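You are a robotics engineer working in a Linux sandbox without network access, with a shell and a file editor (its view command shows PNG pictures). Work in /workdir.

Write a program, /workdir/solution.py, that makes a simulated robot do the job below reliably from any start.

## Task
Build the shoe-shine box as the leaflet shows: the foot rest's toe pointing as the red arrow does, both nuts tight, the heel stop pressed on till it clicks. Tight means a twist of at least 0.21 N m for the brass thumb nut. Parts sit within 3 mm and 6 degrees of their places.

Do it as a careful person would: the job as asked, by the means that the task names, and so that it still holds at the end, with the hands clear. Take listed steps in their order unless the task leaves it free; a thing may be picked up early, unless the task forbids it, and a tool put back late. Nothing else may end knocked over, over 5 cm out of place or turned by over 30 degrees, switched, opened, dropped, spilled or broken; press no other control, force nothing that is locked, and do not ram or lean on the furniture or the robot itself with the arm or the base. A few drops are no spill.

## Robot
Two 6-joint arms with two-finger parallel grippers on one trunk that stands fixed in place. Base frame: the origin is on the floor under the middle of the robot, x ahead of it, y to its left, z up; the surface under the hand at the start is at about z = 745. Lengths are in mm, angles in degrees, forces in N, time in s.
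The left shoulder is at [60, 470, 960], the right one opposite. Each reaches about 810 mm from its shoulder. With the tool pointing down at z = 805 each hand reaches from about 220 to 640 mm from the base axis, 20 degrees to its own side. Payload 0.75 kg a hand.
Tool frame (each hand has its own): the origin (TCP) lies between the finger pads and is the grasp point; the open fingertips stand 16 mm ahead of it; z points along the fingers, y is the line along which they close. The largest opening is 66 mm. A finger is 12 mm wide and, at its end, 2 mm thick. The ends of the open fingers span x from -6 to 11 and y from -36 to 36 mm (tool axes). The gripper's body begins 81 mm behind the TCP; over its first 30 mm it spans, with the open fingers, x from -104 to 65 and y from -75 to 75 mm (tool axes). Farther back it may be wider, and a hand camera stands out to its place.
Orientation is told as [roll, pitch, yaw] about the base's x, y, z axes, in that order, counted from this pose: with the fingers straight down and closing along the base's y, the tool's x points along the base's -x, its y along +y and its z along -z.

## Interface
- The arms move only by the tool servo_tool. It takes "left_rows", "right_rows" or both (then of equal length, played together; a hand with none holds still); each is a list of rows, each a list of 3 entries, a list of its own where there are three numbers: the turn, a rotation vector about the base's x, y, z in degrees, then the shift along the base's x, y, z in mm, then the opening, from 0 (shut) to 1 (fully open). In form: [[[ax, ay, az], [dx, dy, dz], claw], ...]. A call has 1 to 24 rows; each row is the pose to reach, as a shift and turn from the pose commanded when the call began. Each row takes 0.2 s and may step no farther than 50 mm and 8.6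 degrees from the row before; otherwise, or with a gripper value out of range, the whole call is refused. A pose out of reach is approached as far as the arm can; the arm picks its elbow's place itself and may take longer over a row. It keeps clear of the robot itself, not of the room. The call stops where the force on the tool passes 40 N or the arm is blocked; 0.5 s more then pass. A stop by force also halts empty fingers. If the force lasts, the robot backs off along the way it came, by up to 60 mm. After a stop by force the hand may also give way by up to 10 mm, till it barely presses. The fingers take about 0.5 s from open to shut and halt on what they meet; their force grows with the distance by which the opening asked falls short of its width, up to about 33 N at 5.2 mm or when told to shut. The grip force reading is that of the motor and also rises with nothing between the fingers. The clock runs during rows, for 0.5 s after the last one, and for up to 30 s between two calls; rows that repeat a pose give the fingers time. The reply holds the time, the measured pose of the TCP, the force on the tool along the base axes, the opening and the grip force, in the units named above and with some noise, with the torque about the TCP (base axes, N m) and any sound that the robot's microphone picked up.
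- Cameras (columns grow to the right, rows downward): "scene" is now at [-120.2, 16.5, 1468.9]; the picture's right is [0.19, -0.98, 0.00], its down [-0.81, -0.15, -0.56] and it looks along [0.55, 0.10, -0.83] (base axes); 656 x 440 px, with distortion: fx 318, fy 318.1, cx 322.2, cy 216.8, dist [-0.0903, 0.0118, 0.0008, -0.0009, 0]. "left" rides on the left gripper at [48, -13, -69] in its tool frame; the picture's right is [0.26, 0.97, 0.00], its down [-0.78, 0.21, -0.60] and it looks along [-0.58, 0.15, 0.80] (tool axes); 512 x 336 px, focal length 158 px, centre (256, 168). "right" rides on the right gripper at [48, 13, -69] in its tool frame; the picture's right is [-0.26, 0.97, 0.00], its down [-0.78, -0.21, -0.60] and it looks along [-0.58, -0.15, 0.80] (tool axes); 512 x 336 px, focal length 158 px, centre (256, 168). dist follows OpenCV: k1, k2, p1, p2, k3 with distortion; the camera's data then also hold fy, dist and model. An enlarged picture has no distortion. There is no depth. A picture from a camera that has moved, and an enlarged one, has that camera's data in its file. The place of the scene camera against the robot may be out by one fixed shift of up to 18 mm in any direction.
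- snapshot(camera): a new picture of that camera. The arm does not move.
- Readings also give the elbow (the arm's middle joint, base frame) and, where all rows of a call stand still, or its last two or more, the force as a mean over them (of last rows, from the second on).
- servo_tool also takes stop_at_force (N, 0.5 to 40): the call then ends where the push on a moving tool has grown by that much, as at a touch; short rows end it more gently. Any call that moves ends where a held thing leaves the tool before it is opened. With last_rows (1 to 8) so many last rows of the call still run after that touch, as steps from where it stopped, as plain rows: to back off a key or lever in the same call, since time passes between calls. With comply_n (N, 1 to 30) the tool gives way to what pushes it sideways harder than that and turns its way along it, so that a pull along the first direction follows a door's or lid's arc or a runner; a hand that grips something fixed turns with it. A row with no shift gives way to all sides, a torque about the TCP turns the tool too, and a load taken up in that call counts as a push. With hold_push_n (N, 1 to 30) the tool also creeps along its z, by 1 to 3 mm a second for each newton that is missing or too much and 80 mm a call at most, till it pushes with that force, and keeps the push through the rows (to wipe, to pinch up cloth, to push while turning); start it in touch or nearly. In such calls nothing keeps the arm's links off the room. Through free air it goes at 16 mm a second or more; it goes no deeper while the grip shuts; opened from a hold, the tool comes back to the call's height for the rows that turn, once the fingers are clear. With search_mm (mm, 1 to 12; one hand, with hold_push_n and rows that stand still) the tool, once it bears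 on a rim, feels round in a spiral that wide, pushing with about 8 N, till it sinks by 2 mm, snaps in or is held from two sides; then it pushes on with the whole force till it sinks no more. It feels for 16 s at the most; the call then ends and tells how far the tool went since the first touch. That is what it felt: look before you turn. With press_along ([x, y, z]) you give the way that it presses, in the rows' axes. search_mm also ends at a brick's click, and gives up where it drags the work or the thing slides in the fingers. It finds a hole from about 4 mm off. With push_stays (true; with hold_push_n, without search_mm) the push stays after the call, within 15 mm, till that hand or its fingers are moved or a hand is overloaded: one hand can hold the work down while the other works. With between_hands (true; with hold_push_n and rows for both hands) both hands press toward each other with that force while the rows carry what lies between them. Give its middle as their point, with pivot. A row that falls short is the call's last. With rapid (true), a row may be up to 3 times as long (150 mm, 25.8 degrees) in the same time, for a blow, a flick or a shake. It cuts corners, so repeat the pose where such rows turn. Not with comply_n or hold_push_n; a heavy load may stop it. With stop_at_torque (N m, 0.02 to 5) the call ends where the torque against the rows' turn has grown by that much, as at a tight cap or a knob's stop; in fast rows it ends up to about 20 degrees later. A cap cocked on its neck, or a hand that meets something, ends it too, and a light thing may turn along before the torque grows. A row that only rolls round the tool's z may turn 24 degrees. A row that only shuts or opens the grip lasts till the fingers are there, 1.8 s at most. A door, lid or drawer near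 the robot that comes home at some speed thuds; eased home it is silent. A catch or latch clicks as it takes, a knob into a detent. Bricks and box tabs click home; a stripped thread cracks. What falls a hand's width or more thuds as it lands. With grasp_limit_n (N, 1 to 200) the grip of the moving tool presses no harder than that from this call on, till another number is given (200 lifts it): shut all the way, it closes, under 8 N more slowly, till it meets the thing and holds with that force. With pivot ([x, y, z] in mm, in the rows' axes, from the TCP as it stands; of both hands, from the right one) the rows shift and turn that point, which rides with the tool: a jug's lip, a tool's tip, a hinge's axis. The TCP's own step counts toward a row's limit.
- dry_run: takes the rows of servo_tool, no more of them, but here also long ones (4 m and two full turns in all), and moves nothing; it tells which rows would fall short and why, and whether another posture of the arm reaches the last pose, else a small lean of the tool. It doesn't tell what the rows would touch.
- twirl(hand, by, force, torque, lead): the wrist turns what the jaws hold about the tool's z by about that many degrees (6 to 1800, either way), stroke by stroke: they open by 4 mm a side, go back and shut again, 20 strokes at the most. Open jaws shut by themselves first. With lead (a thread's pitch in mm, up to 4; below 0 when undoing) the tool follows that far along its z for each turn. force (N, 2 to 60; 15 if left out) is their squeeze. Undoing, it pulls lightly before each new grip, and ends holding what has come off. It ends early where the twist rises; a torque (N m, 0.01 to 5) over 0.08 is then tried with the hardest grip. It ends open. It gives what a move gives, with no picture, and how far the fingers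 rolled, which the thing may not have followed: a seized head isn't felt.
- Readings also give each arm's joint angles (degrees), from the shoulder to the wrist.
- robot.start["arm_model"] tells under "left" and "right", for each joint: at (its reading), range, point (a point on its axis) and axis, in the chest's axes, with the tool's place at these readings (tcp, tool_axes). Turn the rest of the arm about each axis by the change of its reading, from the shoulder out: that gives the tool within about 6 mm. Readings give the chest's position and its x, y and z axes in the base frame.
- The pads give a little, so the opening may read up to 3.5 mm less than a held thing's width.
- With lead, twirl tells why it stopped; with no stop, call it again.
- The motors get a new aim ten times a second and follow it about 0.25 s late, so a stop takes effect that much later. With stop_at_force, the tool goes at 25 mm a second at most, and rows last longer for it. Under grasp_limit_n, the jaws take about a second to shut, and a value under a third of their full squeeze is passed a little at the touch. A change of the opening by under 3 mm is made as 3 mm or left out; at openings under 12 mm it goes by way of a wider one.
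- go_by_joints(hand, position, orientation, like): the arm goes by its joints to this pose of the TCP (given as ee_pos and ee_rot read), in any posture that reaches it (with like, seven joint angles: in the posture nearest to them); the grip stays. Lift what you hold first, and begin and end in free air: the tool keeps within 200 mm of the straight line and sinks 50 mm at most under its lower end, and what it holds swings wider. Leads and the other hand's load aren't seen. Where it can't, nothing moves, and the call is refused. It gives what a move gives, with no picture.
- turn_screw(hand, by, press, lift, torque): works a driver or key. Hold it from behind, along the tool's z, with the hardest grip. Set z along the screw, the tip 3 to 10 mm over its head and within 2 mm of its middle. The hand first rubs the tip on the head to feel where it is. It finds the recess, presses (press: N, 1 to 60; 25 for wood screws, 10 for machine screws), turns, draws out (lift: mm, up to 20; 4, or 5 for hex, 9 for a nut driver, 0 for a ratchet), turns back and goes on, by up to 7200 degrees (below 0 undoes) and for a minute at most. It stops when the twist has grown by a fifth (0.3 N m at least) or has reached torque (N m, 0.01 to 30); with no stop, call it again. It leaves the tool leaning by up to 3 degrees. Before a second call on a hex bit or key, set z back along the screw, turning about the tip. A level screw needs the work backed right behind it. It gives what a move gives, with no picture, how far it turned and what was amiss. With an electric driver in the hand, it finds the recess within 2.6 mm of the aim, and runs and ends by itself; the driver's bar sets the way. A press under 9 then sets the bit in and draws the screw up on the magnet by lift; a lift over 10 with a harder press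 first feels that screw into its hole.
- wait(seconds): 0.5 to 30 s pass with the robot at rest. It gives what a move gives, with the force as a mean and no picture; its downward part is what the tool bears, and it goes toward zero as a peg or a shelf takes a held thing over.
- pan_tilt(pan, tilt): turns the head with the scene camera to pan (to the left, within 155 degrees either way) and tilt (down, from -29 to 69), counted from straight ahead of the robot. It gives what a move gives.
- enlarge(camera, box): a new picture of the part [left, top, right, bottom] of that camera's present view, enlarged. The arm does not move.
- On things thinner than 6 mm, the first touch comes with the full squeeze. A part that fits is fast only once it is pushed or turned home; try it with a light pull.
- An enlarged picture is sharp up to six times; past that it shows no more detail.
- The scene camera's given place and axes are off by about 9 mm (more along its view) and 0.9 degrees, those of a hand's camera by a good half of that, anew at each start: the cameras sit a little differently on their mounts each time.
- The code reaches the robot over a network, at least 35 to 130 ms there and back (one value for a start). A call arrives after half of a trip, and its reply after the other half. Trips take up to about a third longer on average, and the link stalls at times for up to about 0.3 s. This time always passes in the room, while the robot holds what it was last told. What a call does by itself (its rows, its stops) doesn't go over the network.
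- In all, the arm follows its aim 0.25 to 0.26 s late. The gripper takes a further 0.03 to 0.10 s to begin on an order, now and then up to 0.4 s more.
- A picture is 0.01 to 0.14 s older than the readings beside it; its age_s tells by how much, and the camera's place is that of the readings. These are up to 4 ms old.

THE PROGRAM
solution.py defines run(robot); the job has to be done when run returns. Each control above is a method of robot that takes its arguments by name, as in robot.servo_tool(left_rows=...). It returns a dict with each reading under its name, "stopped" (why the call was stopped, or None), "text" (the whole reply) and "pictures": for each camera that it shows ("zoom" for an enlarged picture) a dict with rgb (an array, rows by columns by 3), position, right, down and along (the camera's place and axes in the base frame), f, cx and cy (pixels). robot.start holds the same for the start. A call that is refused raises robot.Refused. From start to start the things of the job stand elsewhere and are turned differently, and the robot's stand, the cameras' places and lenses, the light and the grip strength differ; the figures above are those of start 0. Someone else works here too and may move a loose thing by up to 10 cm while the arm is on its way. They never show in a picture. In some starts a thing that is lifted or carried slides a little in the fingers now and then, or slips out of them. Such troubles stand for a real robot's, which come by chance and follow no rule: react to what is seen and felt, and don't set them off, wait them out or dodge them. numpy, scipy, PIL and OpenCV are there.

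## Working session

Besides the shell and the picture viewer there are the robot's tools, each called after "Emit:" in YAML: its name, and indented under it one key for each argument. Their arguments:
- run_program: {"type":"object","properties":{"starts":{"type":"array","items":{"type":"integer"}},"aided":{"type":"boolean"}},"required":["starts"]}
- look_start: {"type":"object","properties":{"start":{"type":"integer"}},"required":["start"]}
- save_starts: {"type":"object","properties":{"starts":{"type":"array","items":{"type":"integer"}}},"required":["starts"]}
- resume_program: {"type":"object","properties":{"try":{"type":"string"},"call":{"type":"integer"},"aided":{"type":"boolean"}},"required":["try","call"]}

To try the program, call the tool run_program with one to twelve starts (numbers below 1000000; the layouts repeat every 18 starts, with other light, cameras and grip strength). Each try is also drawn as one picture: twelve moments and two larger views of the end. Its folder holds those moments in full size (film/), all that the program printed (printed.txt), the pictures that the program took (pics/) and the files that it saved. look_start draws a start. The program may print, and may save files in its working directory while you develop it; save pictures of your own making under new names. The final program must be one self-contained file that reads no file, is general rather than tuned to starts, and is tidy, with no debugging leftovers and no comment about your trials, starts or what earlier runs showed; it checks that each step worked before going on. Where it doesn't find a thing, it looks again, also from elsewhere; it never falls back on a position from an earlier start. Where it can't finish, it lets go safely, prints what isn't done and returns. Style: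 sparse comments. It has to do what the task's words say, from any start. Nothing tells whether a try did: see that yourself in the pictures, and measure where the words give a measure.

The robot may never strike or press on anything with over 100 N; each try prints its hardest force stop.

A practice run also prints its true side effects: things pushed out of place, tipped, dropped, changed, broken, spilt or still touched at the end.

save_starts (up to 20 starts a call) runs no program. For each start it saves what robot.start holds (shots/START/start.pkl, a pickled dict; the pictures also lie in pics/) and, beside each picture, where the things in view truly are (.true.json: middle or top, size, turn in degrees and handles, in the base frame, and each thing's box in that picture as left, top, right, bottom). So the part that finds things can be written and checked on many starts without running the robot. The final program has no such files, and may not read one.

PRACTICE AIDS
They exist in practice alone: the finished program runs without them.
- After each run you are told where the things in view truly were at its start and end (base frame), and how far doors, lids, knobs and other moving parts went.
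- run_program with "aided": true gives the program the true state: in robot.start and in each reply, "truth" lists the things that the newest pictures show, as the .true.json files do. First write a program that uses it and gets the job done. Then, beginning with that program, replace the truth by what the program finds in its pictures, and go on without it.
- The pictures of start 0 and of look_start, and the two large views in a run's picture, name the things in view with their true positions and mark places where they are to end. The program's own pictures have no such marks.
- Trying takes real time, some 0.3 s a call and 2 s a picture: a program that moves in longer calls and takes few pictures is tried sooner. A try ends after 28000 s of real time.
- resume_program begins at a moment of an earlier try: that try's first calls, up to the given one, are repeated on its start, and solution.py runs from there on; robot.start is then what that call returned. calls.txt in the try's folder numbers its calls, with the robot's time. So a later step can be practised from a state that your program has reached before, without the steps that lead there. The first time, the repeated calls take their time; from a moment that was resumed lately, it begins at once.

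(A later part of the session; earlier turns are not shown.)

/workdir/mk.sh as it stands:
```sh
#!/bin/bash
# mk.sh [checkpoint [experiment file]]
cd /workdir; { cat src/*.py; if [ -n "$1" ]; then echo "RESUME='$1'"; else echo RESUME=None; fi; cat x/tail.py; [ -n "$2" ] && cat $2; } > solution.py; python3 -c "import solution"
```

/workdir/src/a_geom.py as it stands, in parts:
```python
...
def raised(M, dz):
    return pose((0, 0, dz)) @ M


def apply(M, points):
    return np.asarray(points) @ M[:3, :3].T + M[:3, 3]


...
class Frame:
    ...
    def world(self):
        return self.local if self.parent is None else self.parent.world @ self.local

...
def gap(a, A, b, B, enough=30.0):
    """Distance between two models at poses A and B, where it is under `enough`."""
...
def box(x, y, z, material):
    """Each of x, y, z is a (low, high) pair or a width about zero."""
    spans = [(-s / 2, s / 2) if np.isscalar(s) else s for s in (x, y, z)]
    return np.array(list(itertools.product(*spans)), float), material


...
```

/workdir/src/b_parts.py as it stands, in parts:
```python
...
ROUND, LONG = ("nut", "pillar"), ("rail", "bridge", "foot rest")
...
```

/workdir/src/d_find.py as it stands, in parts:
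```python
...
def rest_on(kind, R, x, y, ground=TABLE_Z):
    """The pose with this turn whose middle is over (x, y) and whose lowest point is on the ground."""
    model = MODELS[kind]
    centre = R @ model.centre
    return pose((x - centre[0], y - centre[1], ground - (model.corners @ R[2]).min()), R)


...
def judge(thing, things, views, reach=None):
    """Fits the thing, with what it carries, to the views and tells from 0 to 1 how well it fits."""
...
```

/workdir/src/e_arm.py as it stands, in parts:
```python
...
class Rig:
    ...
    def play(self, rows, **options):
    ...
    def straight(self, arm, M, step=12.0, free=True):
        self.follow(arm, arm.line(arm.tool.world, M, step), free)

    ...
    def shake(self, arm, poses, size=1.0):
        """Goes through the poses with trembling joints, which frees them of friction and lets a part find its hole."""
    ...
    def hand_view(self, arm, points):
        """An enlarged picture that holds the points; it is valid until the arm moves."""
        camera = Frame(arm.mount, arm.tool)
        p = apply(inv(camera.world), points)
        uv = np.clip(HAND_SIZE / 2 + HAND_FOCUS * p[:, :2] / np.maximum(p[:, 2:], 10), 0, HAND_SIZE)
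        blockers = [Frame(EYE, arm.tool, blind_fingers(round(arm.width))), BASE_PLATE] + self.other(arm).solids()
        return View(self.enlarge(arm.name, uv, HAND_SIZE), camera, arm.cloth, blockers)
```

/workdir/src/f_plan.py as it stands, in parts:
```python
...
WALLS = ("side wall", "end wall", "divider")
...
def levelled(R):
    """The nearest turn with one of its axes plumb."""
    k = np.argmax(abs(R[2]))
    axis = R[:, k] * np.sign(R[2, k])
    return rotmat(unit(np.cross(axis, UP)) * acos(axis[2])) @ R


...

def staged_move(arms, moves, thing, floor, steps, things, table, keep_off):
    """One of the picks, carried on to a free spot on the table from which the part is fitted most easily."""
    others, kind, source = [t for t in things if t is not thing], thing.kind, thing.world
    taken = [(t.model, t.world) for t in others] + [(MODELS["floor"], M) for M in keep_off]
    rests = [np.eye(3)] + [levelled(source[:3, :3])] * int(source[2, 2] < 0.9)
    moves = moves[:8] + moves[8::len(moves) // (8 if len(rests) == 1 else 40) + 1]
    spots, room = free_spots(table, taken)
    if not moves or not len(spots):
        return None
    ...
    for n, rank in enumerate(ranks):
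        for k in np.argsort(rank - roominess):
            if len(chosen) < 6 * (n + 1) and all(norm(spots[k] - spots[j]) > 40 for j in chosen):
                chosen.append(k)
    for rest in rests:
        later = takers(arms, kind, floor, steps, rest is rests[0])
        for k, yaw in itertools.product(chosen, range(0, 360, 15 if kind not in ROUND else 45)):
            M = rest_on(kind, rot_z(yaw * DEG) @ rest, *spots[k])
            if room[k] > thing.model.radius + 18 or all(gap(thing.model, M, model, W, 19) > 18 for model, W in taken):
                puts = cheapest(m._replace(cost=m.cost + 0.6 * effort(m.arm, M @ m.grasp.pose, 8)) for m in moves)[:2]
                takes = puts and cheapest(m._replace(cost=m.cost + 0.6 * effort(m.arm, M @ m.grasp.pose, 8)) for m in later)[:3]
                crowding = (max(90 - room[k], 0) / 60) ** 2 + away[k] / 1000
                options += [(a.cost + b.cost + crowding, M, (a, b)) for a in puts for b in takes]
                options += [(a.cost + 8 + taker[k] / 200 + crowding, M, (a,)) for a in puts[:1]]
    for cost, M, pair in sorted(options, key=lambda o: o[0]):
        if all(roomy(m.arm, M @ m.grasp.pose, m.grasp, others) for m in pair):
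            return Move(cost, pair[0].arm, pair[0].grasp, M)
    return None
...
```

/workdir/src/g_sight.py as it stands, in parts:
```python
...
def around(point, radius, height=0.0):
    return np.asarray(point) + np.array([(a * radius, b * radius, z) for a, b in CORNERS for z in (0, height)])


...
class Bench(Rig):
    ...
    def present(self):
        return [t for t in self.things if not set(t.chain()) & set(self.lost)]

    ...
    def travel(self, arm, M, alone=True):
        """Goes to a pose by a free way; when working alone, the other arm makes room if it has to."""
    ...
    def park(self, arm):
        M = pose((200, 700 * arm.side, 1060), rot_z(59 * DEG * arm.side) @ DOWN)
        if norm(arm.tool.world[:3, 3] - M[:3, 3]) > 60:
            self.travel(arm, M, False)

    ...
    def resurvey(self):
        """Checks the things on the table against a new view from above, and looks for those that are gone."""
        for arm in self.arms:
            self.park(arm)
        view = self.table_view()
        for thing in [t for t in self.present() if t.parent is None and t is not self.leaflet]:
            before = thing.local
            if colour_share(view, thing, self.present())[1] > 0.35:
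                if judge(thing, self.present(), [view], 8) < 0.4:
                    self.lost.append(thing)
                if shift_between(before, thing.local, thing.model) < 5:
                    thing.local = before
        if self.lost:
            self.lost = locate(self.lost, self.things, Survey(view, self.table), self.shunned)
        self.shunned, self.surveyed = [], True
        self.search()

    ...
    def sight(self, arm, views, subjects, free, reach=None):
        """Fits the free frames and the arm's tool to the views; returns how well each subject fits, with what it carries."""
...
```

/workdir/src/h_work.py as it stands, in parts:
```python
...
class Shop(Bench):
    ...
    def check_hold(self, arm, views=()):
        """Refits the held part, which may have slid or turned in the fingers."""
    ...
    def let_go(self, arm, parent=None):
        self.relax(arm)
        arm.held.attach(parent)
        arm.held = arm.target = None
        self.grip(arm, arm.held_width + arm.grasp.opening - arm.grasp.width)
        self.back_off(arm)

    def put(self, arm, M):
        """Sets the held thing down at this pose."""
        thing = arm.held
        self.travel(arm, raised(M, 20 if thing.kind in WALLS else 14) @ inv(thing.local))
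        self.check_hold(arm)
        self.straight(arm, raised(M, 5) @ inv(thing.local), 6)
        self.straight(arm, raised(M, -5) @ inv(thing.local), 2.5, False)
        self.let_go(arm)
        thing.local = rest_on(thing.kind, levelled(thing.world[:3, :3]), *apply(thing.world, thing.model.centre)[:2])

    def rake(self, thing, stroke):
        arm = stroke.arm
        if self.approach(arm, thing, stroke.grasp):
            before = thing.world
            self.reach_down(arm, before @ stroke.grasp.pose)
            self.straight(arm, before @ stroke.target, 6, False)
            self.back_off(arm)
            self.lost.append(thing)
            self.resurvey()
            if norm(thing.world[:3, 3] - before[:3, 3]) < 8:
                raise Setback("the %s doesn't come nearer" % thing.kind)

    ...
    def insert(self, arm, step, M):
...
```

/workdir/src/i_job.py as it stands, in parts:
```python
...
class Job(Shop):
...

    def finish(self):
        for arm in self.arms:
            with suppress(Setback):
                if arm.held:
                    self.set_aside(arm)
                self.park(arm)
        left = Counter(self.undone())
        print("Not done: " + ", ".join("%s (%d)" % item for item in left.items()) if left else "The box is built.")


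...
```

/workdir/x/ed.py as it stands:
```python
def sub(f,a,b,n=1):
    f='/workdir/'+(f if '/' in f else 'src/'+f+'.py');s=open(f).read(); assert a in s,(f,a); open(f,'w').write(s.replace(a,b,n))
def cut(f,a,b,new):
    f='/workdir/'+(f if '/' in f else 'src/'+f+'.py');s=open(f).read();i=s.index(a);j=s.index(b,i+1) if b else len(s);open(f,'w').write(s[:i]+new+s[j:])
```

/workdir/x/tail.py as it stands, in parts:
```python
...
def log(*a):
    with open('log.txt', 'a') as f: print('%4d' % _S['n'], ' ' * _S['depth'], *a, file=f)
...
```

```bash
cd /workdir; python3 - <<'E'
import sys; sys.path.insert(0,'x')
from ed import *
sub('g_sight','if judge(thing, self.present(), [view], 8) < 0.4:','if judge(thing, self.present(), [view], 8) < (0.55 if thing.kind in LONG else 0.4):')
sub('f_plan','''def staged_move(''','''def on_table(model, M, table):
    corners = apply(M, box(*zip(model.low, model.high), 0)[0])[:, :2]
    return corners[:, 0].min() > 208 and all(cv2.pointPolygonTest(table, tuple(p), False) > 0 for p in corners)


def staged_move(''')
sub('f_plan','''            if room[k] > thing.model.radius + 18 or all(gap(thing.model, M, model, W, 19) > 18 for model, W in taken):
''','''            if on_table(thing.model, M, table) and (room[k] > thing.model.radius + 18
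                                                    or all(gap(thing.model, M, model, W, 19) > 18 for model, W in taken)):
''')
cut('h_work','    def put(self, arm, M):','    def rake(','''    def put(self, arm, M):
        """Sets the held thing down at this pose; a wall is eased into its slot."""
        thing = arm.held
        self.travel(arm, raised(M, 20 if thing.kind in WALLS else 14) @ inv(thing.local))
        self.check_hold(arm)
        if thing.kind in WALLS:
            self.sight(arm, [self.hand_view(arm, around(M[:3, 3], 90))], [self.rack], {}, 14)
            self.shake(arm, [raised(M, h) @ inv(thing.local) for h in np.r_[20:-3:-1, [-3] * 5]], 1.5)
        else:
            self.straight(arm, raised(M, 5) @ inv(thing.local), 6)
            self.straight(arm, raised(M, -5) @ inv(thing.local), 2.5, False)
        self.let_go(arm)
        thing.local = rest_on(thing.kind, levelled(thing.world[:3, :3]), *apply(thing.world, thing.model.centre)[:2])

    def lower_and_open(self, arm):
        with suppress(Setback):
            self.play({arm: [[[0, 0, 0], [0, 0, -12 * k], 0] for k in range(1, 25)]}, stop_at_force=22)
        self.let_go(arm)

''')
cut('i_job','    def finish(self):','        left = Counter','''    def finish(self):
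        for action, arm in itertools.product((self.set_aside, self.lower_and_open), self.arms):
            with suppress(Setback):
                if arm.held:
                    action(arm)
        for arm in self.arms:
            with suppress(Setback):
                self.park(arm)
''')
E
./mk.sh; sed -n 1,200p x/mock.py | head -120
```

```text
"""mock.py layout [slip:N:height] [move:N] : kinematic stand-in, only to smoke-test the program's logic"""
import sys,os,pickle,time,shutil;sys.path.insert(0,'/workdir')
import solution as S
from solution import *
print=S._print if hasattr(S,'_print') else print
W=pickle.load(open('/workdir/x/worlds.pkl','rb'))
def rgb_of(m,n):
    h0,h1,b=TONE_MEAN[m]+[-.25,-.1,0];b+=.45*(abs(n[2])-.7)+.16*n[0]+.09*n[1];g=b-(h0+h1)/3;return np.clip(np.exp([g+h0,g,g+h1])-6,0,255)
def render(C,f,cx,cy,w,h,solids):
    im=np.zeros((h*2,w*2,3),'u1');im[:]=(60,55,50);Z=np.zeros((h*2,w*2),'f4');f,cx,cy=2*f,2*cx-.5,2*cy-.5;Ci=inv(C)
    for model,M in solids:
        P=Ci@M;c=apply(P,model.centre)
        if c[2]+model.radius<5 or model.radius<400 and c[2]>model.radius and (abs(f*c[0]/c[2]+cx-w)-w>2*f*model.radius/(c[2]-model.radius)): continue
        if not hasattr(model,'polys'):
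            model.polys=[]
            for pl,k in zip(model.planes,model.owner):
                p=model.solids[k];p=p[abs(p@pl[:3]+pl[3])<.03]
                if len(p)>2: d=p-p.mean(0);u=unit(d[0]);model.polys.append((p[np.argsort(np.arctan2(d@np.cross(pl[:3],u),d@u))],pl[:3],model.material[k]))
        for p,n,m in model.polys:
            p=apply(P,p);nc=P[:3,:3]@n;d=nc@p[0]
            if d>=0 or p[:,2].max()<8: continue
            if p[:,2].min()<8:
                o=[]
                for a,b in zip(p,np.roll(p,-1,0)):
                    if a[2]>=8:o.append(a)
                    if (a[2]-8)*(b[2]-8)<0:o.append(a+(b-a)*(8-a[2])/(b[2]-a[2]))
                p=np.array(o)
            uv=f*p[:,:2]/p[:,2:]+[cx,cy];lo=np.maximum(np.floor(uv.min(0)),0).astype(int);hi=np.minimum(np.ceil(uv.max(0))+1,[2*w,2*h]).astype(int)
            if (hi<=lo).any(): continue
            k=np.zeros((hi-lo)[::-1],'u1');cv2.fillPoly(k,[np.clip((uv-lo)*16,-2**27,2**27).round().astype('i4')],1,8,4)
            z=((nc[0]*(np.arange(lo[0],hi[0])-cx)/f/d).astype('f4')[None]+((nc[1]*(np.arange(lo[1],hi[1])-cy)/f+nc[2])/d).astype('f4')[:,None])
            R=np.s_[lo[1]:hi[1],lo[0]:hi[0]];k=(k>0)&(z>Z[R]);Z[R][k]=z[k];im[R][k]=rgb_of(RED if m==STEEL and len(p)==3 else m,M[:3,:3]@n)
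    return cv2.resize(im,(w,h),interpolation=cv2.INTER_AREA)
class Mock:
    class Refused(Exception): pass
    def __init__(s,k,opts):
        s.T=[Frame(M,kind=kk) for kk,M in W[k][0]];s.rack,s.floor=[[t for t in s.T if t.kind==kk][0] for kk in('rack','floor')];s.T+=[Frame(flat(x,0,6,np.pi/2),s.rack,kind=kk) for x,kk in RACK_SLOTS]
        s.table=Model(slab(W[k][1],700,745,CLOTH),step=50);s.arms={n:Arm(n) for n in('left','right')};s.t=0;s.opts=opts;s.picks=0;s.steps=[x for g in leaflet_steps() for x in g];s.n=0
        for a in s.arms.values(): a.reading=a.ik(pose((350,170*a.side,1030),DOWN));a.cmd=a.fk(a.reading);a.width=66;a.tool.local=a.cmd;a.rod=None
        s.head=pose((-120,0,1469),rot_y(48*DEG)@np.array([[0,0,1],[-1,0,0],[0,-1,0.]]));s.start=s.reply()
    def reply(s,stopped=None,**k):
        r=dict(time=s.t,stopped=stopped,text=k.pop('text',''),pictures=k)
        for n,a in s.arms.items():
            M=a.fk(a.reading);r.update({n+'_joint angles':np.insert(a.reading/DEG*([-1,1,1,-1,1,-1] if a.side>0 else 1),2,0),n+'_ee_pos':M[:3,3],n+'_ee_rot':Rotation.from_matrix(M[:3,:3]@DOWN).as_euler('xyz',degrees=True),n+'_grip_width':a.width,n+'_wrist_force':[0,0,0],n+'_wrist_torque':[0,0,getattr(a,'tw',0)]})
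        return r
    def seat(s,t):
        for st in s.steps:
            if st.kind==t.kind:
                for M in st.poses:
                    d=untwist(inv(s.floor.world@M)@t.world)
                    if norm(d[:2])<5 and norm(d[3:5])<.2 and (abs(wrap(d[5],np.pi/2 if t.kind=='post' else 7))<.15 or t.kind in ROUND): return M@flat(0,0,0,round(d[5]/np.pi*2)*np.pi/2),d[2]
    def drop(s,a):
        t=a.held;a.held=None;st=s.seat(t);t.attach(None)
        a.tw=0
        if st: t.parent,t.local=s.floor,raised(st[0],max(getattr(t,'h',6.5),0) if t.kind=='nut' else 1.2*(t.kind=='heel stop'));return
        if t.kind in WALLS:
            L=inv(s.rack.world)@t.world
            if abs(L[1,3])<30 and L[2,3]<60: t.parent,t.local=s.rack,flat(round(L[0,3]/47)*47,L[1,3],6,np.pi/2);return
            t.local=t.local@pose(R=rot_x(np.pi/2))
        if t.kind=='post' and t.world[2,3]>790: t.local=t.local@pose(R=rot_x(np.pi/2))
        c=apply(t.world,t.model.centre);t.local=rest_on(t.kind,levelled(t.world[:3,:3]),*c[:2],ground_at(*c[:2],s.T))
    def fingers(s,a,w):
        if w>a.width+.1:
            if a.held: s.drop(a)
            a.rod=None;a.width=w
        elif not a.held and a.rod is None and w<a.width-.1:
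            M=a.tool.world;best=(w,None)
            for t in s.T:
                P=inv(t.world)@M
                for pad in([4,0,12],[1,0,8],[7,0,14]):
                    d=[t.model.cast(apply(P,np.array(pad)+[0,e*(a.width/2+1.5),0]),-e*P[None,:3,1])[0][0] for e in SIGNS]
                    if max(d)<a.width+3 and a.width+3-sum(d)-1>best[0]: best=(a.width+3-sum(d)-1,t)
            a.width,t=best
            if t is s.floor: a.rod=inv(t.world)@M
            elif t: t.attach(a.tool);a.held=t;s.picks+=1;a.z0=t.world[2,3];a.rest=t.world
    def go(s,a,M):
        q=a.ik(M,True)
        if q is None: print('mock: out of reach');return
        q=q+a.sag(q);b=a.band(q);q0=a.reading[5];a.reading=np.clip(a.reading,q-b,q+b);a.tool.local=a.fk(a.reading);t=a.held
        if t:
            st=s.seat(t);low=st[1] if st else apply(t.world,t.model.corners)[:,2].min()-745
            if st and t.kind=='nut':
                t.h=getattr(t,'h',6.5)-max(a.reading[5]-q0,0)/2/np.pi;a.tw=max(-t.h,0)*360*.005;low-=max(t.h,0)
            if st and t.kind=='heel stop': low-=1.2
            if low<0: a.reading=a.ik(raised(a.tool.local,-low),True);a.tool.local=a.fk(a.reading)
    def servo_tool(s,left_rows=None,right_rows=None,**k):
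        rows={n:r for n,r in(('left',left_rows),('right',right_rows)) if r};A={n:s.arms[n].cmd for n in rows};n_=len(next(iter(rows.values())));assert 0<n_<25 and all(len(r)==n_ for r in rows.values());s.t+=.5;text=''
        for i in range(n_):
            s.t+=.2
            for n,r in rows.items():
                a=s.arms[n];v,d,c=r[i];M=pose(A[n][:3,3]+d,rotmat(np.array(v)*DEG)@A[n][:3,:3]);assert norm(M[:3,3]-a.cmd[:3,3])<50 and (norm(rv:=rotvec(M[:3,:3]@a.cmd[:3,:3].T))<8.6*DEG or norm(rv)<24*DEG and norm(np.cross(rv,M[:3,2]))<.01) and 0<=c<=1
                a.cmd=M;s.go(a,M);s.fingers(a,66*c)
                if getattr(a,'tw',0)>k.get('stop_at_torque',9): a.cmd=a.fk(a.reading-a.sag(a.reading));return s.reply('stopped in row 1: the torque grew by the amount asked')
                for t in s.T:
                    if t.kind=='heel stop' and t.parent is s.floor and a.width<3 and t.local[2,3]>181.5 and norm((p:=apply(inv(t.world)@a.tool.world,TIP))[:2])<12 and p[2]<8: t.local=raised(t.local,-1.2);text='heard: snap'
                for o in list(s.opts):
                    if o[0]=='slip' and a.held and s.picks==int(o[1]) and a.held.world[2,3]-a.z0>float(o[2]):
                        s.opts.remove(o);print('mock: slip',a.held.kind);s.drop(a);a.width=0
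                        for x in rows: b=s.arms[x];b.cmd=b.fk(b.reading-b.sag(b.reading))
                        return s.reply('stopped in row %d (%s hand): the held thing left the tool; the commanded pose is now the measured one'%(i,n))
                    if o[0]=='move' and not a.held and s.picks==int(o[1]) and a.width>15:
                        for t in s.T:
                            if t.parent is None and t.kind not in('rack','leaflet') and o in s.opts and (t.kind=='floor')==(len(o)>4) and norm(t.world[:3,3]-M[:3,3])<(250 if len(o)>4 else 150): s.opts.remove(o);t.local=flat(float(o[2]),float(o[3]))@t.local;print('mock: moved',t.kind)
            L,R=s.arms.values()
            if L.rod is not None and R.rod is not None:
                p=[apply(a.tool.world,PAD) for a in(L,R)];q=[apply(a.rod,PAD) for a in(L,R)];yaw=np.arctan2(*(p[0]-p[1])[1::-1])-np.arctan2(*(q[0]-q[1])[1::-1]);c=(p[0]+p[1])/2-rot_z(yaw)@(q[0]+q[1])/2;s.floor.local=flat(*c[:2],745,yaw)
        return s.reply(text=text)
    def go_by_joints(s,hand,position,orientation,like):
        a=s.arms[hand];a.cmd=pose(position,Rotation.from_euler('xyz',orientation,degrees=True).as_matrix()@DOWN);s.go(a,a.cmd);return s.reply()
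    def twirl(s,hand,by,force=15,torque=None,lead=0):
        a=s.arms[hand];s.fingers(a,0);s.go(a,raised(a.cmd,-12));s.fingers(a,a.width+8);a.cmd=a.tool.world;return s.reply(text=os.environ.get('TWIRL','twirl'))
    def wait(s,seconds): return s.reply()
    def pan_tilt(s,pan,tilt): return s.reply()
    def snapshot(s,camera): C=s.head;return s.reply(scene=dict(rgb=np.zeros((440,656,3),'u1'),position=C[:3,3],right=C[:3,0],down=C[:3,1],along=C[:3,2],f=318,cx=328,cy=220,dist=[0]*5))
    def enlarge(s,camera,box):
        C,f,w,h=(s.head,318,656,440) if camera=='scene' else (s.arms[camera].tool.world@s.arms[camera].mount,157.8,512,336)
        assert 0<=box[0]<box[2]<=w and 0<=box[1]<box[3]<=h
        z=min(w/(box[2]-box[0]),h/(box[3]-box[1]));cx,cy=(w/2-box[0])*z,(h/2-box[1])*z
        solids=[(s.table,EYE),(BASE_PLATE.model,EYE)]+[(t.model,t.world) for t in s.T]+[x for n,a in s.arms.items() for x in a.shape(a.reading,a.width)[:1 if n==camera else 4]]
        return s.reply(zoom=dict(rgb=render(C,f*z,cx,cy,w,h,solids),f=f*z,cx=cx,cy=cy))
```

```bash
cd /tmp; export OMP_NUM_THREADS=1 OPENBLAS_NUM_THREADS=1; (timeout 570 python3 /workdir/x/mock.py 2 > /tmp/m2.txt 2>&1 & timeout 570 python3 /workdir/x/mock.py 7 > /tmp/m7.txt 2>&1; wait); tail -n 8 /tmp/m2.txt /tmp/m7.txt; for k in 2 7; do grep -E "PRINT|PLACED|Error" /tmp/mock$k/log.txt | cut -c1-100 | tail -n 6; done
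```

```text
==> /tmp/m2.txt <==
The box is built.
placed 18 of 18
mock 2 in box: 18 488s

==> /tmp/m7.txt <==
The box is built.
placed 18 of 18
mock 7 in box: 18 519s
 693      PLACED nut [-0.0 0.1 0.1 -0.1 -0.1 80.3] 0.82
 797      PLACED pillar [-0.1 0.1 0.1 -0.1 -0.0 -0.4] 0.84
 824      PLACED pillar [-0.0 -0.0 -0.0 0.0 0.0 -0.4] 0.80
 851      PLACED foot rest [-0.2 -0.0 -0.0 0.2 -0.0 -0.0] 0.86
 875      PLACED heel stop [0.1 0.1 -0.0 -0.1 0.6 -0.0] 0.88
 894  PRINT The box is built.
 755      PLACED nut [-0.0 -0.0 0.1 0.0 -0.2 80.5] 0.83
 859      PLACED pillar [-0.1 0.1 0.0 -0.1 -0.0 0.0] 0.84
 903      PLACED pillar [-0.0 0.0 -0.0 0.1 -0.0 -0.7] 0.80
 931      PLACED foot rest [-0.2 -0.1 0.0 0.2 -0.0 -0.0] 0.85
 954      PLACED heel stop [0.1 0.1 0.0 -0.1 0.6 0.0] 0.87
 973  PRINT The box is built.
```

Emit:
run_program:
  starts: [1011,1015,1038,1023]

```text
start 1011: the program ran to its end; ended at 1976 s after 1078 calls; force stops 0; side effects: none; picture: runs/031_start1011/film.png
truly, at the start (base frame, mm): shine box floor middle [573.0, 157.0, 817.0], turned -101.0 degrees; grooved corner post middle [602.0, 633.0, 759.0], turned 59.0 degrees; grooved corner post middle [815.0, 555.0, 800.0], turned 95.0 degrees; grooved corner post middle [519.0, 649.0, 800.0], turned 179.0 degrees; grooved corner post middle [762.0, 388.0, 800.0], turned 155.0 degrees; notched side wall middle [477.0, 448.0, 778.0], turned -89.0 degrees; tall end wall middle [571.0, 450.0, 792.0], turned -89.0 degrees; notched side wall middle [524.0, 449.0, 778.0], turned -89.0 degrees; tall end wall middle [618.0, 451.0, 792.0], turned -89.0 degrees; eared divider middle [430.0, 447.0, 778.0], turned -89.0 degrees; cross rail middle [610.0, -239.0, 752.0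], turned -91.0 degrees; turned pillar middle [313.0, -238.0, 767.0], turned -169.0 degrees; cross rail middle [722.0, -327.0, 752.0], turned 92.0 degrees; turned pillar middle [504.0, -405.0, 767.0], turned -177.0 degrees; long bridge bar middle [576.0, -56.0, 757.0], turned 6.0 degrees; sole-shaped foot rest middle [511.0, -158.0, 756.0], turned 3.0 degrees
truly, at the end (base frame, mm): shine box floor middle [294.0, -111.0, 817.0], turned -92.0 degrees; grooved corner post middle [364.0, 0.0, 807.0], turned -1.0 degrees; grooved corner post middle [357.0, -224.0, 807.0], turned -92.0 degrees; grooved corner post middle [231.0, 4.0, 807.0], turned 88.0 degrees; grooved corner post middle [225.0, -220.0, 807.0], turned 178.0 degrees; notched side wall middle [220.0, -108.0, 793.0], turned -92.0 degrees; tall end wall middle [298.0, 9.0, 807.0], turned -2.0 degrees; notched side wall middle [368.0, -112.0, 793.0], turned -92.0 degrees; tall end wall middle [291.0, -229.0, 807.0], turned -2.0 degrees; eared divider middle [293.0, -110.0, 793.0], turned -1.0 degrees; cross rail middle [291.0, -222.0, 858.0], turned 88.0 degrees; turned pillar middle [293.0, -155.0, 901.0], turned -141.0 degrees; cross rail middle [298.0, 2.0, 858.0], turned 88.0 degrees; turned pillar middle [296.0, -65.0, 901.0], turned -124.0 degrees; long bridge bar middle [294.0, -110.0, 877.0], turned -92.0 degrees; sole-shaped foot rest middle [294.0, -113.0, 924.0], turned -92.0 degrees
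Setback: stopped in row 6 (right hand): the held thing left the tool; the commanded pose is now the measured one
The box is built.
placed 18 of 18

start 1015: the program ran to its end; ended at 1382 s after 768 calls; force stops 0; side effects: none; picture: runs/031_start1015/film.png
truly, at the start (base frame, mm): shine box floor middle [568.0, 145.0, 817.0], turned -95.0 degrees; grooved corner post middle [362.0, 484.0, 800.0], turned -104.0 degrees; grooved corner post middle [825.0, 409.0, 800.0], turned 12.0 degrees; grooved corner post middle [774.0, 508.0, 800.0], turned -13.0 degrees; grooved corner post middle [594.0, 366.0, 765.0], turned -106.0 degrees; notched side wall middle [492.0, 450.0, 778.0], turned -90.0 degrees; tall end wall middle [586.0, 450.0, 792.0], turned -90.0 degrees; notched side wall middle [538.0, 450.0, 778.0], turned -90.0 degrees; tall end wall middle [633.0, 450.0, 792.0], turned -90.0 degrees; eared divider middle [445.0, 450.0, 778.0], turned -90.0 degrees; cross rail middle [577.0, -239.0, 752.0], turned -87.0 degrees; turned pillar middle [348.0, -28.0, 767.0], turned 127.0 degrees; cross rail middle [727.0, -315.0, 752.0], turned -109.0 degrees; turned pillar middle [706.0, -153.0, 767.0], turned -156.0 degrees; long bridge bar middle [553.0, -74.0, 757.0], turned 2.0 degrees; sole-shaped foot rest middle [550.0, -162.0, 756.0], turned 4.0 degrees
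truly, at the end (base frame, mm): shine box floor middle [291.0, 151.0, 817.0], turned -89.0 degrees; grooved corner post middle [227.0, 37.0, 807.0], turned -178.0 degrees; grooved corner post middle [359.0, 40.0, 807.0], turned -91.0 degrees; grooved corner post middle [355.0, 264.0, 807.0], turned 1.0 degrees; grooved corner post middle [223.0, 262.0, 807.0], turned 91.0 degrees; notched side wall middle [217.0, 150.0, 793.0], turned -89.0 degrees; tall end wall middle [288.0, 270.0, 807.0], turned 1.0 degrees; notched side wall middle [365.0, 153.0, 793.0], turned -89.0 degrees; tall end wall middle [272.0, -57.0, 761.0], turned 163.0 degrees; eared divider middle [441.0, 450.0, 778.0], turned -90.0 degrees; cross rail middle [577.0, -239.0, 752.0], turned -87.0 degrees; cross rail middle [727.0, -315.0, 752.0], turned -109.0 degrees; turned pillar middle [706.0, -153.0, 767.0], turned -156.0 degrees; long bridge bar middle [553.0, -74.0, 757.0], turned 2.0 degrees; sole-shaped foot rest middle [550.0, -162.0, 756.0], turned 4.0 degrees; brass thumb nut middle [325.0, -300.0, 753.0], turned 66.0 degrees
Setback: no post can be taken
Setback: no post can be taken
Setback: no post can be taken
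Setback: no post can be taken
Setback: the fingers missed the post
Setback: the side wall is not where it was
Setback: the side wall is not where it was
Setback: the side wall is not where it was
Setback: stopped in row 5 (left hand): the held thing left the tool; the commanded pose is now the measured one
Setback: the end wall is not where it was
Setback: the end wall is not where it was
Setback: the end wall is not where it was
Setback: the fingers missed the end wall
Setback: the fingers missed the end wall
EXC KeyboardInterrupt()
placed 7 of 18

start 1038: the program ran to its end; ended at 2067 s after 1067 calls; force stops 0; side effects: none; picture: runs/031_start1038/film.png
truly, at the start (base frame, mm): shine box floor middle [551.0, 32.0, 817.0], turned -88.0 degrees; grooved corner post middle [575.0, 199.0, 773.0], turned 3.0 degrees; grooved corner post middle [763.0, 374.0, 800.0], turned -102.0 degrees; grooved corner post middle [685.0, 184.0, 800.0], turned 140.0 degrees; grooved corner post middle [358.0, 197.0, 800.0], turned 155.0 degrees; notched side wall middle [469.0, 364.0, 778.0], turned -90.0 degrees; tall end wall middle [563.0, 364.0, 792.0], turned -90.0 degrees; notched side wall middle [516.0, 364.0, 778.0], turned -90.0 degrees; tall end wall middle [610.0, 364.0, 792.0], turned -90.0 degrees; eared divider middle [422.0, 364.0, 778.0], turned -90.0 degrees; cross rail middle [544.0, -345.0, 752.0], turned -96.0 degrees; turned pillar middle [443.0, -453.0, 767.0], turned 16.0 degrees; cross rail middle [577.0, -435.0, 752.0], turned -95.0 degrees; turned pillar middle [389.0, -399.0, 767.0], turned -6.0 degrees; long bridge bar middle [550.0, -161.0, 757.0], turned 2.0 degrees; sole-shaped foot rest middle [681.0, -259.0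, 756.0], turned 3.0 degrees
truly, at the end (base frame, mm): shine box floor middle [294.0, -112.0, 817.0], turned -89.0 degrees; grooved corner post middle [361.0, -223.0, 807.0], turned -90.0 degrees; grooved corner post middle [229.0, -224.0, 807.0], turned -179.0 degrees; grooved corner post middle [359.0, 1.0, 807.0], turned 1.0 degrees; grooved corner post middle [227.0, -1.0, 807.0], turned 91.0 degrees; notched side wall middle [220.0, -112.0, 793.0], turned -89.0 degrees; tall end wall middle [294.0, 7.0, 807.0], turned 1.0 degrees; notched side wall middle [368.0, -111.0, 793.0], turned -89.0 degrees; tall end wall middle [296.0, -231.0, 807.0], turned 1.0 degrees; eared divider middle [293.0, -112.0, 793.0], turned 1.0 degrees; cross rail middle [293.0, 0.0, 858.0], turned -89.0 degrees; turned pillar middle [294.0, -67.0, 901.0], turned 80.0 degrees; cross rail middle [296.0, -224.0, 858.0], turned -89.0 degrees; turned pillar middle [295.0, -157.0, 901.0], turned 30.0 degrees; long bridge bar middle [295.0, -112.0, 877.0], turned 91.0 degrees; sole-shaped foot rest middle [294.0, -115.0, 924.0], turned -90.0 degrees
Setback: stopped in row 5 (right hand): the held thing left the tool; the commanded pose is now the measured one
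The box is built.
placed 18 of 18

start 1023: the program ran to its end; ended at 2133 s after 1173 calls; force stops 0; side effects: none; picture: runs/031_start1023/film.png
truly, at the start (base frame, mm): shine box floor middle [558.0, -9.0, 817.0], turned 169.0 degrees; grooved corner post middle [542.0, 530.0, 800.0], turned 76.0 degrees; grooved corner post middle [805.0, 368.0, 800.0], turned -125.0 degrees; grooved corner post middle [354.0, 166.0, 800.0], turned 36.0 degrees; grooved corner post middle [610.0, 530.0, 800.0], turned -170.0 degrees; notched side wall middle [471.0, 335.0, 778.0], turned -88.0 degrees; tall end wall middle [565.0, 339.0, 792.0], turned -88.0 degrees; notched side wall middle [518.0, 337.0, 778.0], turned -88.0 degrees; tall end wall middle [612.0, 341.0, 792.0], turned -88.0 degrees; eared divider middle [424.0, 333.0, 778.0], turned -88.0 degrees; cross rail middle [617.0, -345.0, 752.0], turned -88.0 degrees; turned pillar middle [483.0, -303.0, 767.0], turned -37.0 degrees; cross rail middle [573.0, -394.0, 752.0], turned 89.0 degrees; turned pillar middle [571.0, -483.0, 767.0], turned 104.0 degrees; long bridge bar middle [546.0, -175.0, 757.0], turned -3.0 degrees; sole-shaped foot rest middle [689.0, -256.0, 756.0], turned 3.0 degrees
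truly, at the end (base frame, mm): shine box floor middle [290.0, -106.0, 817.0], turned 94.0 degrees; grooved corner post middle [363.0, -213.0, 807.0], turned -86.0 degrees; grooved corner post middle [231.0, -221.0, 807.0], turned -176.0 degrees; grooved corner post middle [349.0, 10.0, 807.0], turned 4.0 degrees; grooved corner post middle [217.0, 2.0, 807.0], turned 93.0 degrees; notched side wall middle [216.0, -111.0, 793.0], turned -86.0 degrees; tall end wall middle [282.0, 13.0, 807.0], turned 4.0 degrees; notched side wall middle [364.0, -101.0, 793.0], turned -86.0 degrees; tall end wall middle [297.0, -224.0, 807.0], turned 4.0 degrees; eared divider middle [290.0, -106.0, 793.0], turned 4.0 degrees; cross rail middle [283.0, 6.0, 858.0], turned -86.0 degrees; turned pillar middle [293.0, -150.0, 901.0], turned -3.0 degrees; cross rail middle [297.0, -217.0, 858.0], turned 94.0 degrees; turned pillar middle [287.0, -60.0, 901.0], turned 167.0 degrees; long bridge bar middle [290.0, -105.0, 877.0], turned 94.0 degrees; sole-shaped foot rest middle [287.0, -103.0, 930.0], turned 97.0 degrees
Setback: the nut is not on its rod
Setback: the heel stop is not where it was
Setback: the heel stop is not where it was
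Setback: the heel stop is not where it was
Setback: no heel stop can be taken
Setback: no heel stop can be taken
Setback: no heel stop can be taken
Setback: no heel stop can be taken
Setback: no heel stop can be taken
Setback: no heel stop can be taken
Not done: heel stop (1)
placed 17 of 18
```

```bash
cd /workdir; cat > x/dig.sh <<'E'
#!/bin/bash
# dig.sh run from to : compact log between call numbers
awk -v a=$2 -v b=$3 '$1>=a && $1<=b' /workdir/runs/$1/log.txt | sed -E 's/ c[0-9]+$//; s/  +/ /g' | grep -vE "${4:-XXXX}" | cut -c1-${W:-170}
E
chmod +x x/dig.sh; x/dig.sh 031_start1015 0 800 "fit#|mv miss|CK|park|search|off \[|thread_in|seat|let_go|verify|-> |resurvey|reset|recover" | W=150 cut -c1-140 | head -120
```

```text
 2 calibrate_mounts t2
 12 first_survey t11
 21 calibrate_joints t17
 55 bring_floor L t110
 55 carry . . t110
 74 approach L post(375.3 482.3 745.0 y72.5 t0.0) g(0.0 -4.0 90.0 y0.0 t0.0) t156
 75 inspect L post(375.3 482.3 745.0 y72.5 t0.0) t163
 76 approach L post(376.2 482.9 744.6 y-104.9 t0.1) g(0.0 4.0 90.0 y0.0 t0.0) t163
 77 inspect L post(376.2 482.9 744.6 y-104.9 t0.1) t167
 78 pick L post(376.1 482.4 744.5 y-104.8 t0.2) g(0.0 4.0 90.0 y0.0 t0.0) t167
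 84 insert L post (112.0 -66.0 7.0 y-90.0 t0.0) t176
 106 PLACED post [-0.0 -0.2 0.3 -0.3 -0.0 0.5] 0.71
 106 PLACED post [0.0 -0.2 0.3 -0.3 -0.0 0.5] 0.72
 106 approach L post(787.8 500.1 744.8 y77.6 t0.0) g(0.0 6.6 88.8 y-90.0 t50.0) t206
 108 inspect L post(787.8 500.1 744.8 y77.6 t0.0) t218
 109 approach L post(796.6 500.1 744.2 y-13.0 t0.2) g(-6.6 0.0 88.8 y0.0 t50.0) t218
 110 inspect L post(796.6 500.1 744.2 y-13.0 t0.2) t224
 111 pick L post(795.7 500.3 743.5 y-13.1 t0.5) g(-6.6 0.0 88.8 y0.0 t50.0) t224
 118 put L (575.0 650.0 745.0 y60.0 t0.0) t235
 126 approach L post(577.1 650.8 745.0 y59.6 t0.0) g(4.0 0.0 90.0 y0.0 t0.0) t249
 127 inspect L post(577.1 650.8 745.0 y59.6 t0.0) t255
 128 pick L post(576.4 650.5 743.0 y59.7 t0.2) g(4.0 0.0 90.0 y0.0 t0.0) t255
 134 insert L post (-112.0 66.0 7.0 y90.0 t0.0) t263
 154 PLACED post [0.4 0.0 0.6 -0.0 0.1 0.2] 0.70
 154 PLACED post [0.4 0.1 0.6 -0.0 0.1 0.2] 0.70
 154 approach L post(658.5 343.1 759.2 y165.3 t75.5) g(-16.3 3.5 32.3 y168.0 t70.0) t285
 155 inspect L post(658.5 343.1 759.2 y165.3 t75.5) t295
 157 approach L post(656.9 335.7 779.8 y151.2 t80.7) g(-15.7 3.3 18.0 y168.0 t90.0) t295
 158 inspect L post(656.9 335.7 779.8 y151.2 t80.7) t303
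 159 approach L post(652.9 336.2 789.6 y149.2 t75.0) g(-15.7 3.3 18.0 y168.0 t90.0) t303
 160 inspect L post(652.9 336.2 789.6 y149.2 t75.0) t309
 161 approach L post(656.3 339.4 765.5 y-113.1 t89.7) g(6.0 14.8 28.0 y68.0 t90.0) t309
 162 inspect L post(656.3 339.4 765.5 y-113.1 t89.7) t314
 163 pick L post(655.6 339.1 765.3 y-113.1 t89.7) g(6.0 14.8 28.0 y68.0 t90.0) t314
 172 put L (596.9 124.5 759.0 y-156.6 t90.0) t330
 179 approach L post(601.0 120.5 759.0 y-156.7 t90.0) g(0.0 11.8 82.6 y90.0 t50.0) t342
 180 inspect L post(601.0 120.5 759.0 y-156.7 t90.0) t353
 181 approach L post(589.4 119.6 758.3 y-161.6 t89.9) g(0.0 12.4 80.5 y90.0 t60.0) t353
 182 inspect L post(589.4 119.6 758.3 y-161.6 t89.9) t360
 183 approach L post(589.5 121.3 758.9 y-71.5 t90.0) g(12.4 0.0 80.5 y0.0 t60.0) t360
 184 inspect L post(589.5 121.3 758.9 y-71.5 t90.0) t368
 185 pick L post(589.6 121.3 758.4 y-71.5 t90.0) g(12.4 0.0 80.5 y0.0 t60.0) t368
 191 put L (550.0 175.0 745.0 y75.0 t0.0) t376
 199 approach L post(551.7 173.6 745.0 y74.9 t0.0) g(0.0 -4.0 90.0 y0.0 t0.0) t391
 201 inspect L post(551.7 173.6 745.0 y74.9 t0.0) t400
 202 pick L post(554.0 172.8 744.9 y75.6 t0.1) g(0.0 -4.0 90.0 y0.0 t0.0) t400
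 211 insert L post (-112.0 -66.0 7.0 y180.0 t0.0) t411
 238 PLACED post [0.1 0.2 0.1 0.1 0.1 -0.4] 0.77
 238 PLACED post [0.1 0.2 0.1 0.1 0.1 -0.4] 0.77
 238 approach L post(837.1 400.8 745.0 y18.5 t0.0) g(-10.8 6.2 109.1 y150.0 t62.0) t446
 240 inspect L post(837.1 400.8 745.0 y18.5 t0.0) t458
 242 PRINT Setback: no post can be taken
 252 approach L post(837.1 400.9 745.3 y15.1 t0.0) g(-8.2 3.0 116.2 y-20.0 t62.0) t477
 254 inspect L post(837.1 400.9 745.3 y15.1 t0.0) t488
 255 make_room . t488
 255 lose post(845.6 401.3 745.0 y11.7 t0.3) t488
 255 PRINT Setback: no post can be taken
 263 make_room . t498
 263 PRINT Setback: no post can be taken
 269 make_room . t498
 269 lose post(835.8 402.6 745.4 y23.9 t64.1) t498
 269 PRINT Setback: no post can be taken
 275 approach L post(837.1 400.6 745.0 y15.8 t0.0) g(-8.2 3.0 116.2 y-20.0 t62.0) t498
 277 inspect L post(837.1 400.6 745.0 y15.8 t0.0) t519
 278 pick L post(840.2 400.8 743.8 y9.5 t0.4) g(-8.2 3.0 116.2 y-20.0 t62.0) t519
 286 PRINT Setback: the fingers missed the post
 294 approach L post(840.2 400.8 743.8 y9.5 t0.4) g(-11.7 4.3 109.1 y160.0 t62.0) t539
 296 inspect L post(840.2 400.8 743.8 y9.5 t0.4) t550
 297 pick L post(839.6 399.8 743.3 y11.1 t0.3) g(-11.7 4.3 109.1 y160.0 t62.0) t550
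 305 put L (550.0 225.0 745.0 y45.0 t0.0) t561
 314 approach L post(552.0 223.8 745.0 y45.1 t0.0) g(4.0 0.0 90.0 y0.0 t0.0) t584
 316 inspect L post(552.0 223.8 745.0 y45.1 t0.0) t596
 317 pick L post(546.2 225.2 744.7 y44.2 t0.1) g(4.0 0.0 90.0 y0.0 t0.0) t596
 325 insert L post (112.0 66.0 7.0 y0.0 t0.0) t607
 352 PLACED post [0.2 0.5 0.3 0.0 0.2 0.2] 0.75
 352 PLACED post [0.2 0.5 0.3 0.0 0.2 0.2] 0.75
 352 approach L side wall(503.4 445.2 751.7 y89.3 t0.1) g(-15.0 -0.0 53.0 y0.0 t0.0) t646
 353 inspect L side wall(503.4 445.2 751.7 y89.3 t0.1) t654
 354 pick L side wall(506.0 446.6 749.7 y89.2 t0.1) g(-15.0 -0.0 53.0 y0.0 t0.0) t654
 360 insert L side wall (0.0 -73.5 21.0 y180.0 t0.0) t663
 383 PLACED side wall [1.0 0.0 -0.5 -0.2 -0.0 -0.1] 0.37
 383 approach L side wall(553.0 445.7 749.7 y89.3 t0.1) g(-15.0 -0.0 53.0 y0.0 t0.0) t697
 384 inspect L side wall(553.0 445.7 749.7 y89.3 t0.1) t704
 385 PRINT Setback: the side wall is not where it was
 395 approach L side wall(553.0 445.7 749.7 y89.3 t0.1) g(-15.0 -0.0 53.0 y0.0 t0.0) t719
 397 inspect L side wall(553.0 445.7 749.7 y89.3 t0.1) t730
 398 PRINT Setback: the side wall is not where it was
 406 approach L side wall(553.0 445.7 749.7 y89.3 t0.1) g(-15.0 -0.0 53.0 y0.0 t0.0) t737
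 408 inspect L side wall(553.0 445.7 749.7 y89.3 t0.1) t747
 409 lose side wall(553.0 445.7 749.7 y89.3 t0.1) t747
 409 PRINT Setback: the side wall is not where it was
 417 approach L side wall(549.3 413.8 745.0 y89.4 t0.0) g(-15.0 -0.0 53.0 y0.0 t0.0) t755
 419 inspect L side wall(549.3 413.8 745.0 y89.4 t0.0) t767
 420 pick L side wall(546.0 412.9 745.1 y89.5 t0.1) g(-15.0 -0.0 53.0 y0.0 t0.0) t767
 427 insert L side wall (0.0 73.5 21.0 y180.0 t0.0) t775
 431 STOPPED servo_tool stopped in row 5 (left hand): the held thing left the tool; the commanded pose is now the measured one
 431 PRINT Setback: stopped in row 5 (left hand): the held thing left the tool; the commanded pose is now the measured one
 432 trace_slip L t787
 446 approach L side wall(529.5 372.5 751.0 y89.8 t0.0) g(-15.0 -0.0 53.0 y0.0 t0.0) t806
 448 inspect L side wall(529.5 372.5 751.0 y89.8 t0.0) t816
 449 pick L side wall(530.3 372.8 750.7 y89.6 t0.1) g(-15.0 -0.0 53.0 y0.0 t0.0) t816
 456 insert L side wall (0.0 73.5 21.0 y180.0 t0.0) t825
 479 PLACED side wall [0.1 -0.2 -0.3 -0.3 -0.2 0.3] 0.52
 479 approach L end wall(600.0 445.2 749.6 y89.3 t0.1) g(-28.4 -0.0 79.9 y180.0 t12.0) t861
 480 inspect L end wall(600.0 445.2 749.6 y89.3 t0.1) t872
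 481 pick L end wall(596.5 445.7 749.5 y89.2 t0.3) g(-28.4 -0.0 79.9 y180.0 t12.0) t872
 488 insert L end wall (-119.5 0.0 21.0 y-90.0 t0.0) t881
 509 PLACED end wall [-0.7 0.6 -0.0 0.1 -0.1 0.1] 0.59
 509 approach L end wall(643.4 444.3 749.2 y89.1 t0.4) g(28.4 0.0 79.9 y0.0 t12.0) t913
 510 inspect L end wall(643.4 444.3 749.2 y89.1 t0.4) t923
 511 approach L end wall(637.0 448.4 750.5 y89.8 t0.7) g(-28.4 -0.0 79.9 y180.0 t12.0) t923
 513 inspect L end wall(637.0 448.4 750.5 y89.8 t0.7) t934
 514 approach L end wall(644.9 444.6 749.5 y89.3 t0.3) g(28.4 0.0 79.9 y0.0 t12.0) t934
 516 inspect L end wall(644.9 444.6 749.5 y89.3 t0.3) t944
 517 pick L end wall(651.6 441.5 748.9 y90.0 t0.7) g(28.4 0.0 79.9 y0.0 t12.0) t944
 527 insert L end wall (119.5 0.0 21.0 y90.0 t0.0) t956
 544 PLACED end wall [-9.3 -9.0 -3.5 2.5 -1.1 0.8] 0.04
 544 NOT ACCEPTED
 544 approach L end wall(300.1 30.7 766.1 y0.2 t0.1) g(28.4 0.0 79.9 y0.0 t12.0) t981
 545 inspect L end wall(300.1 30.7 766.1 y0.2 t0.1) t987
```

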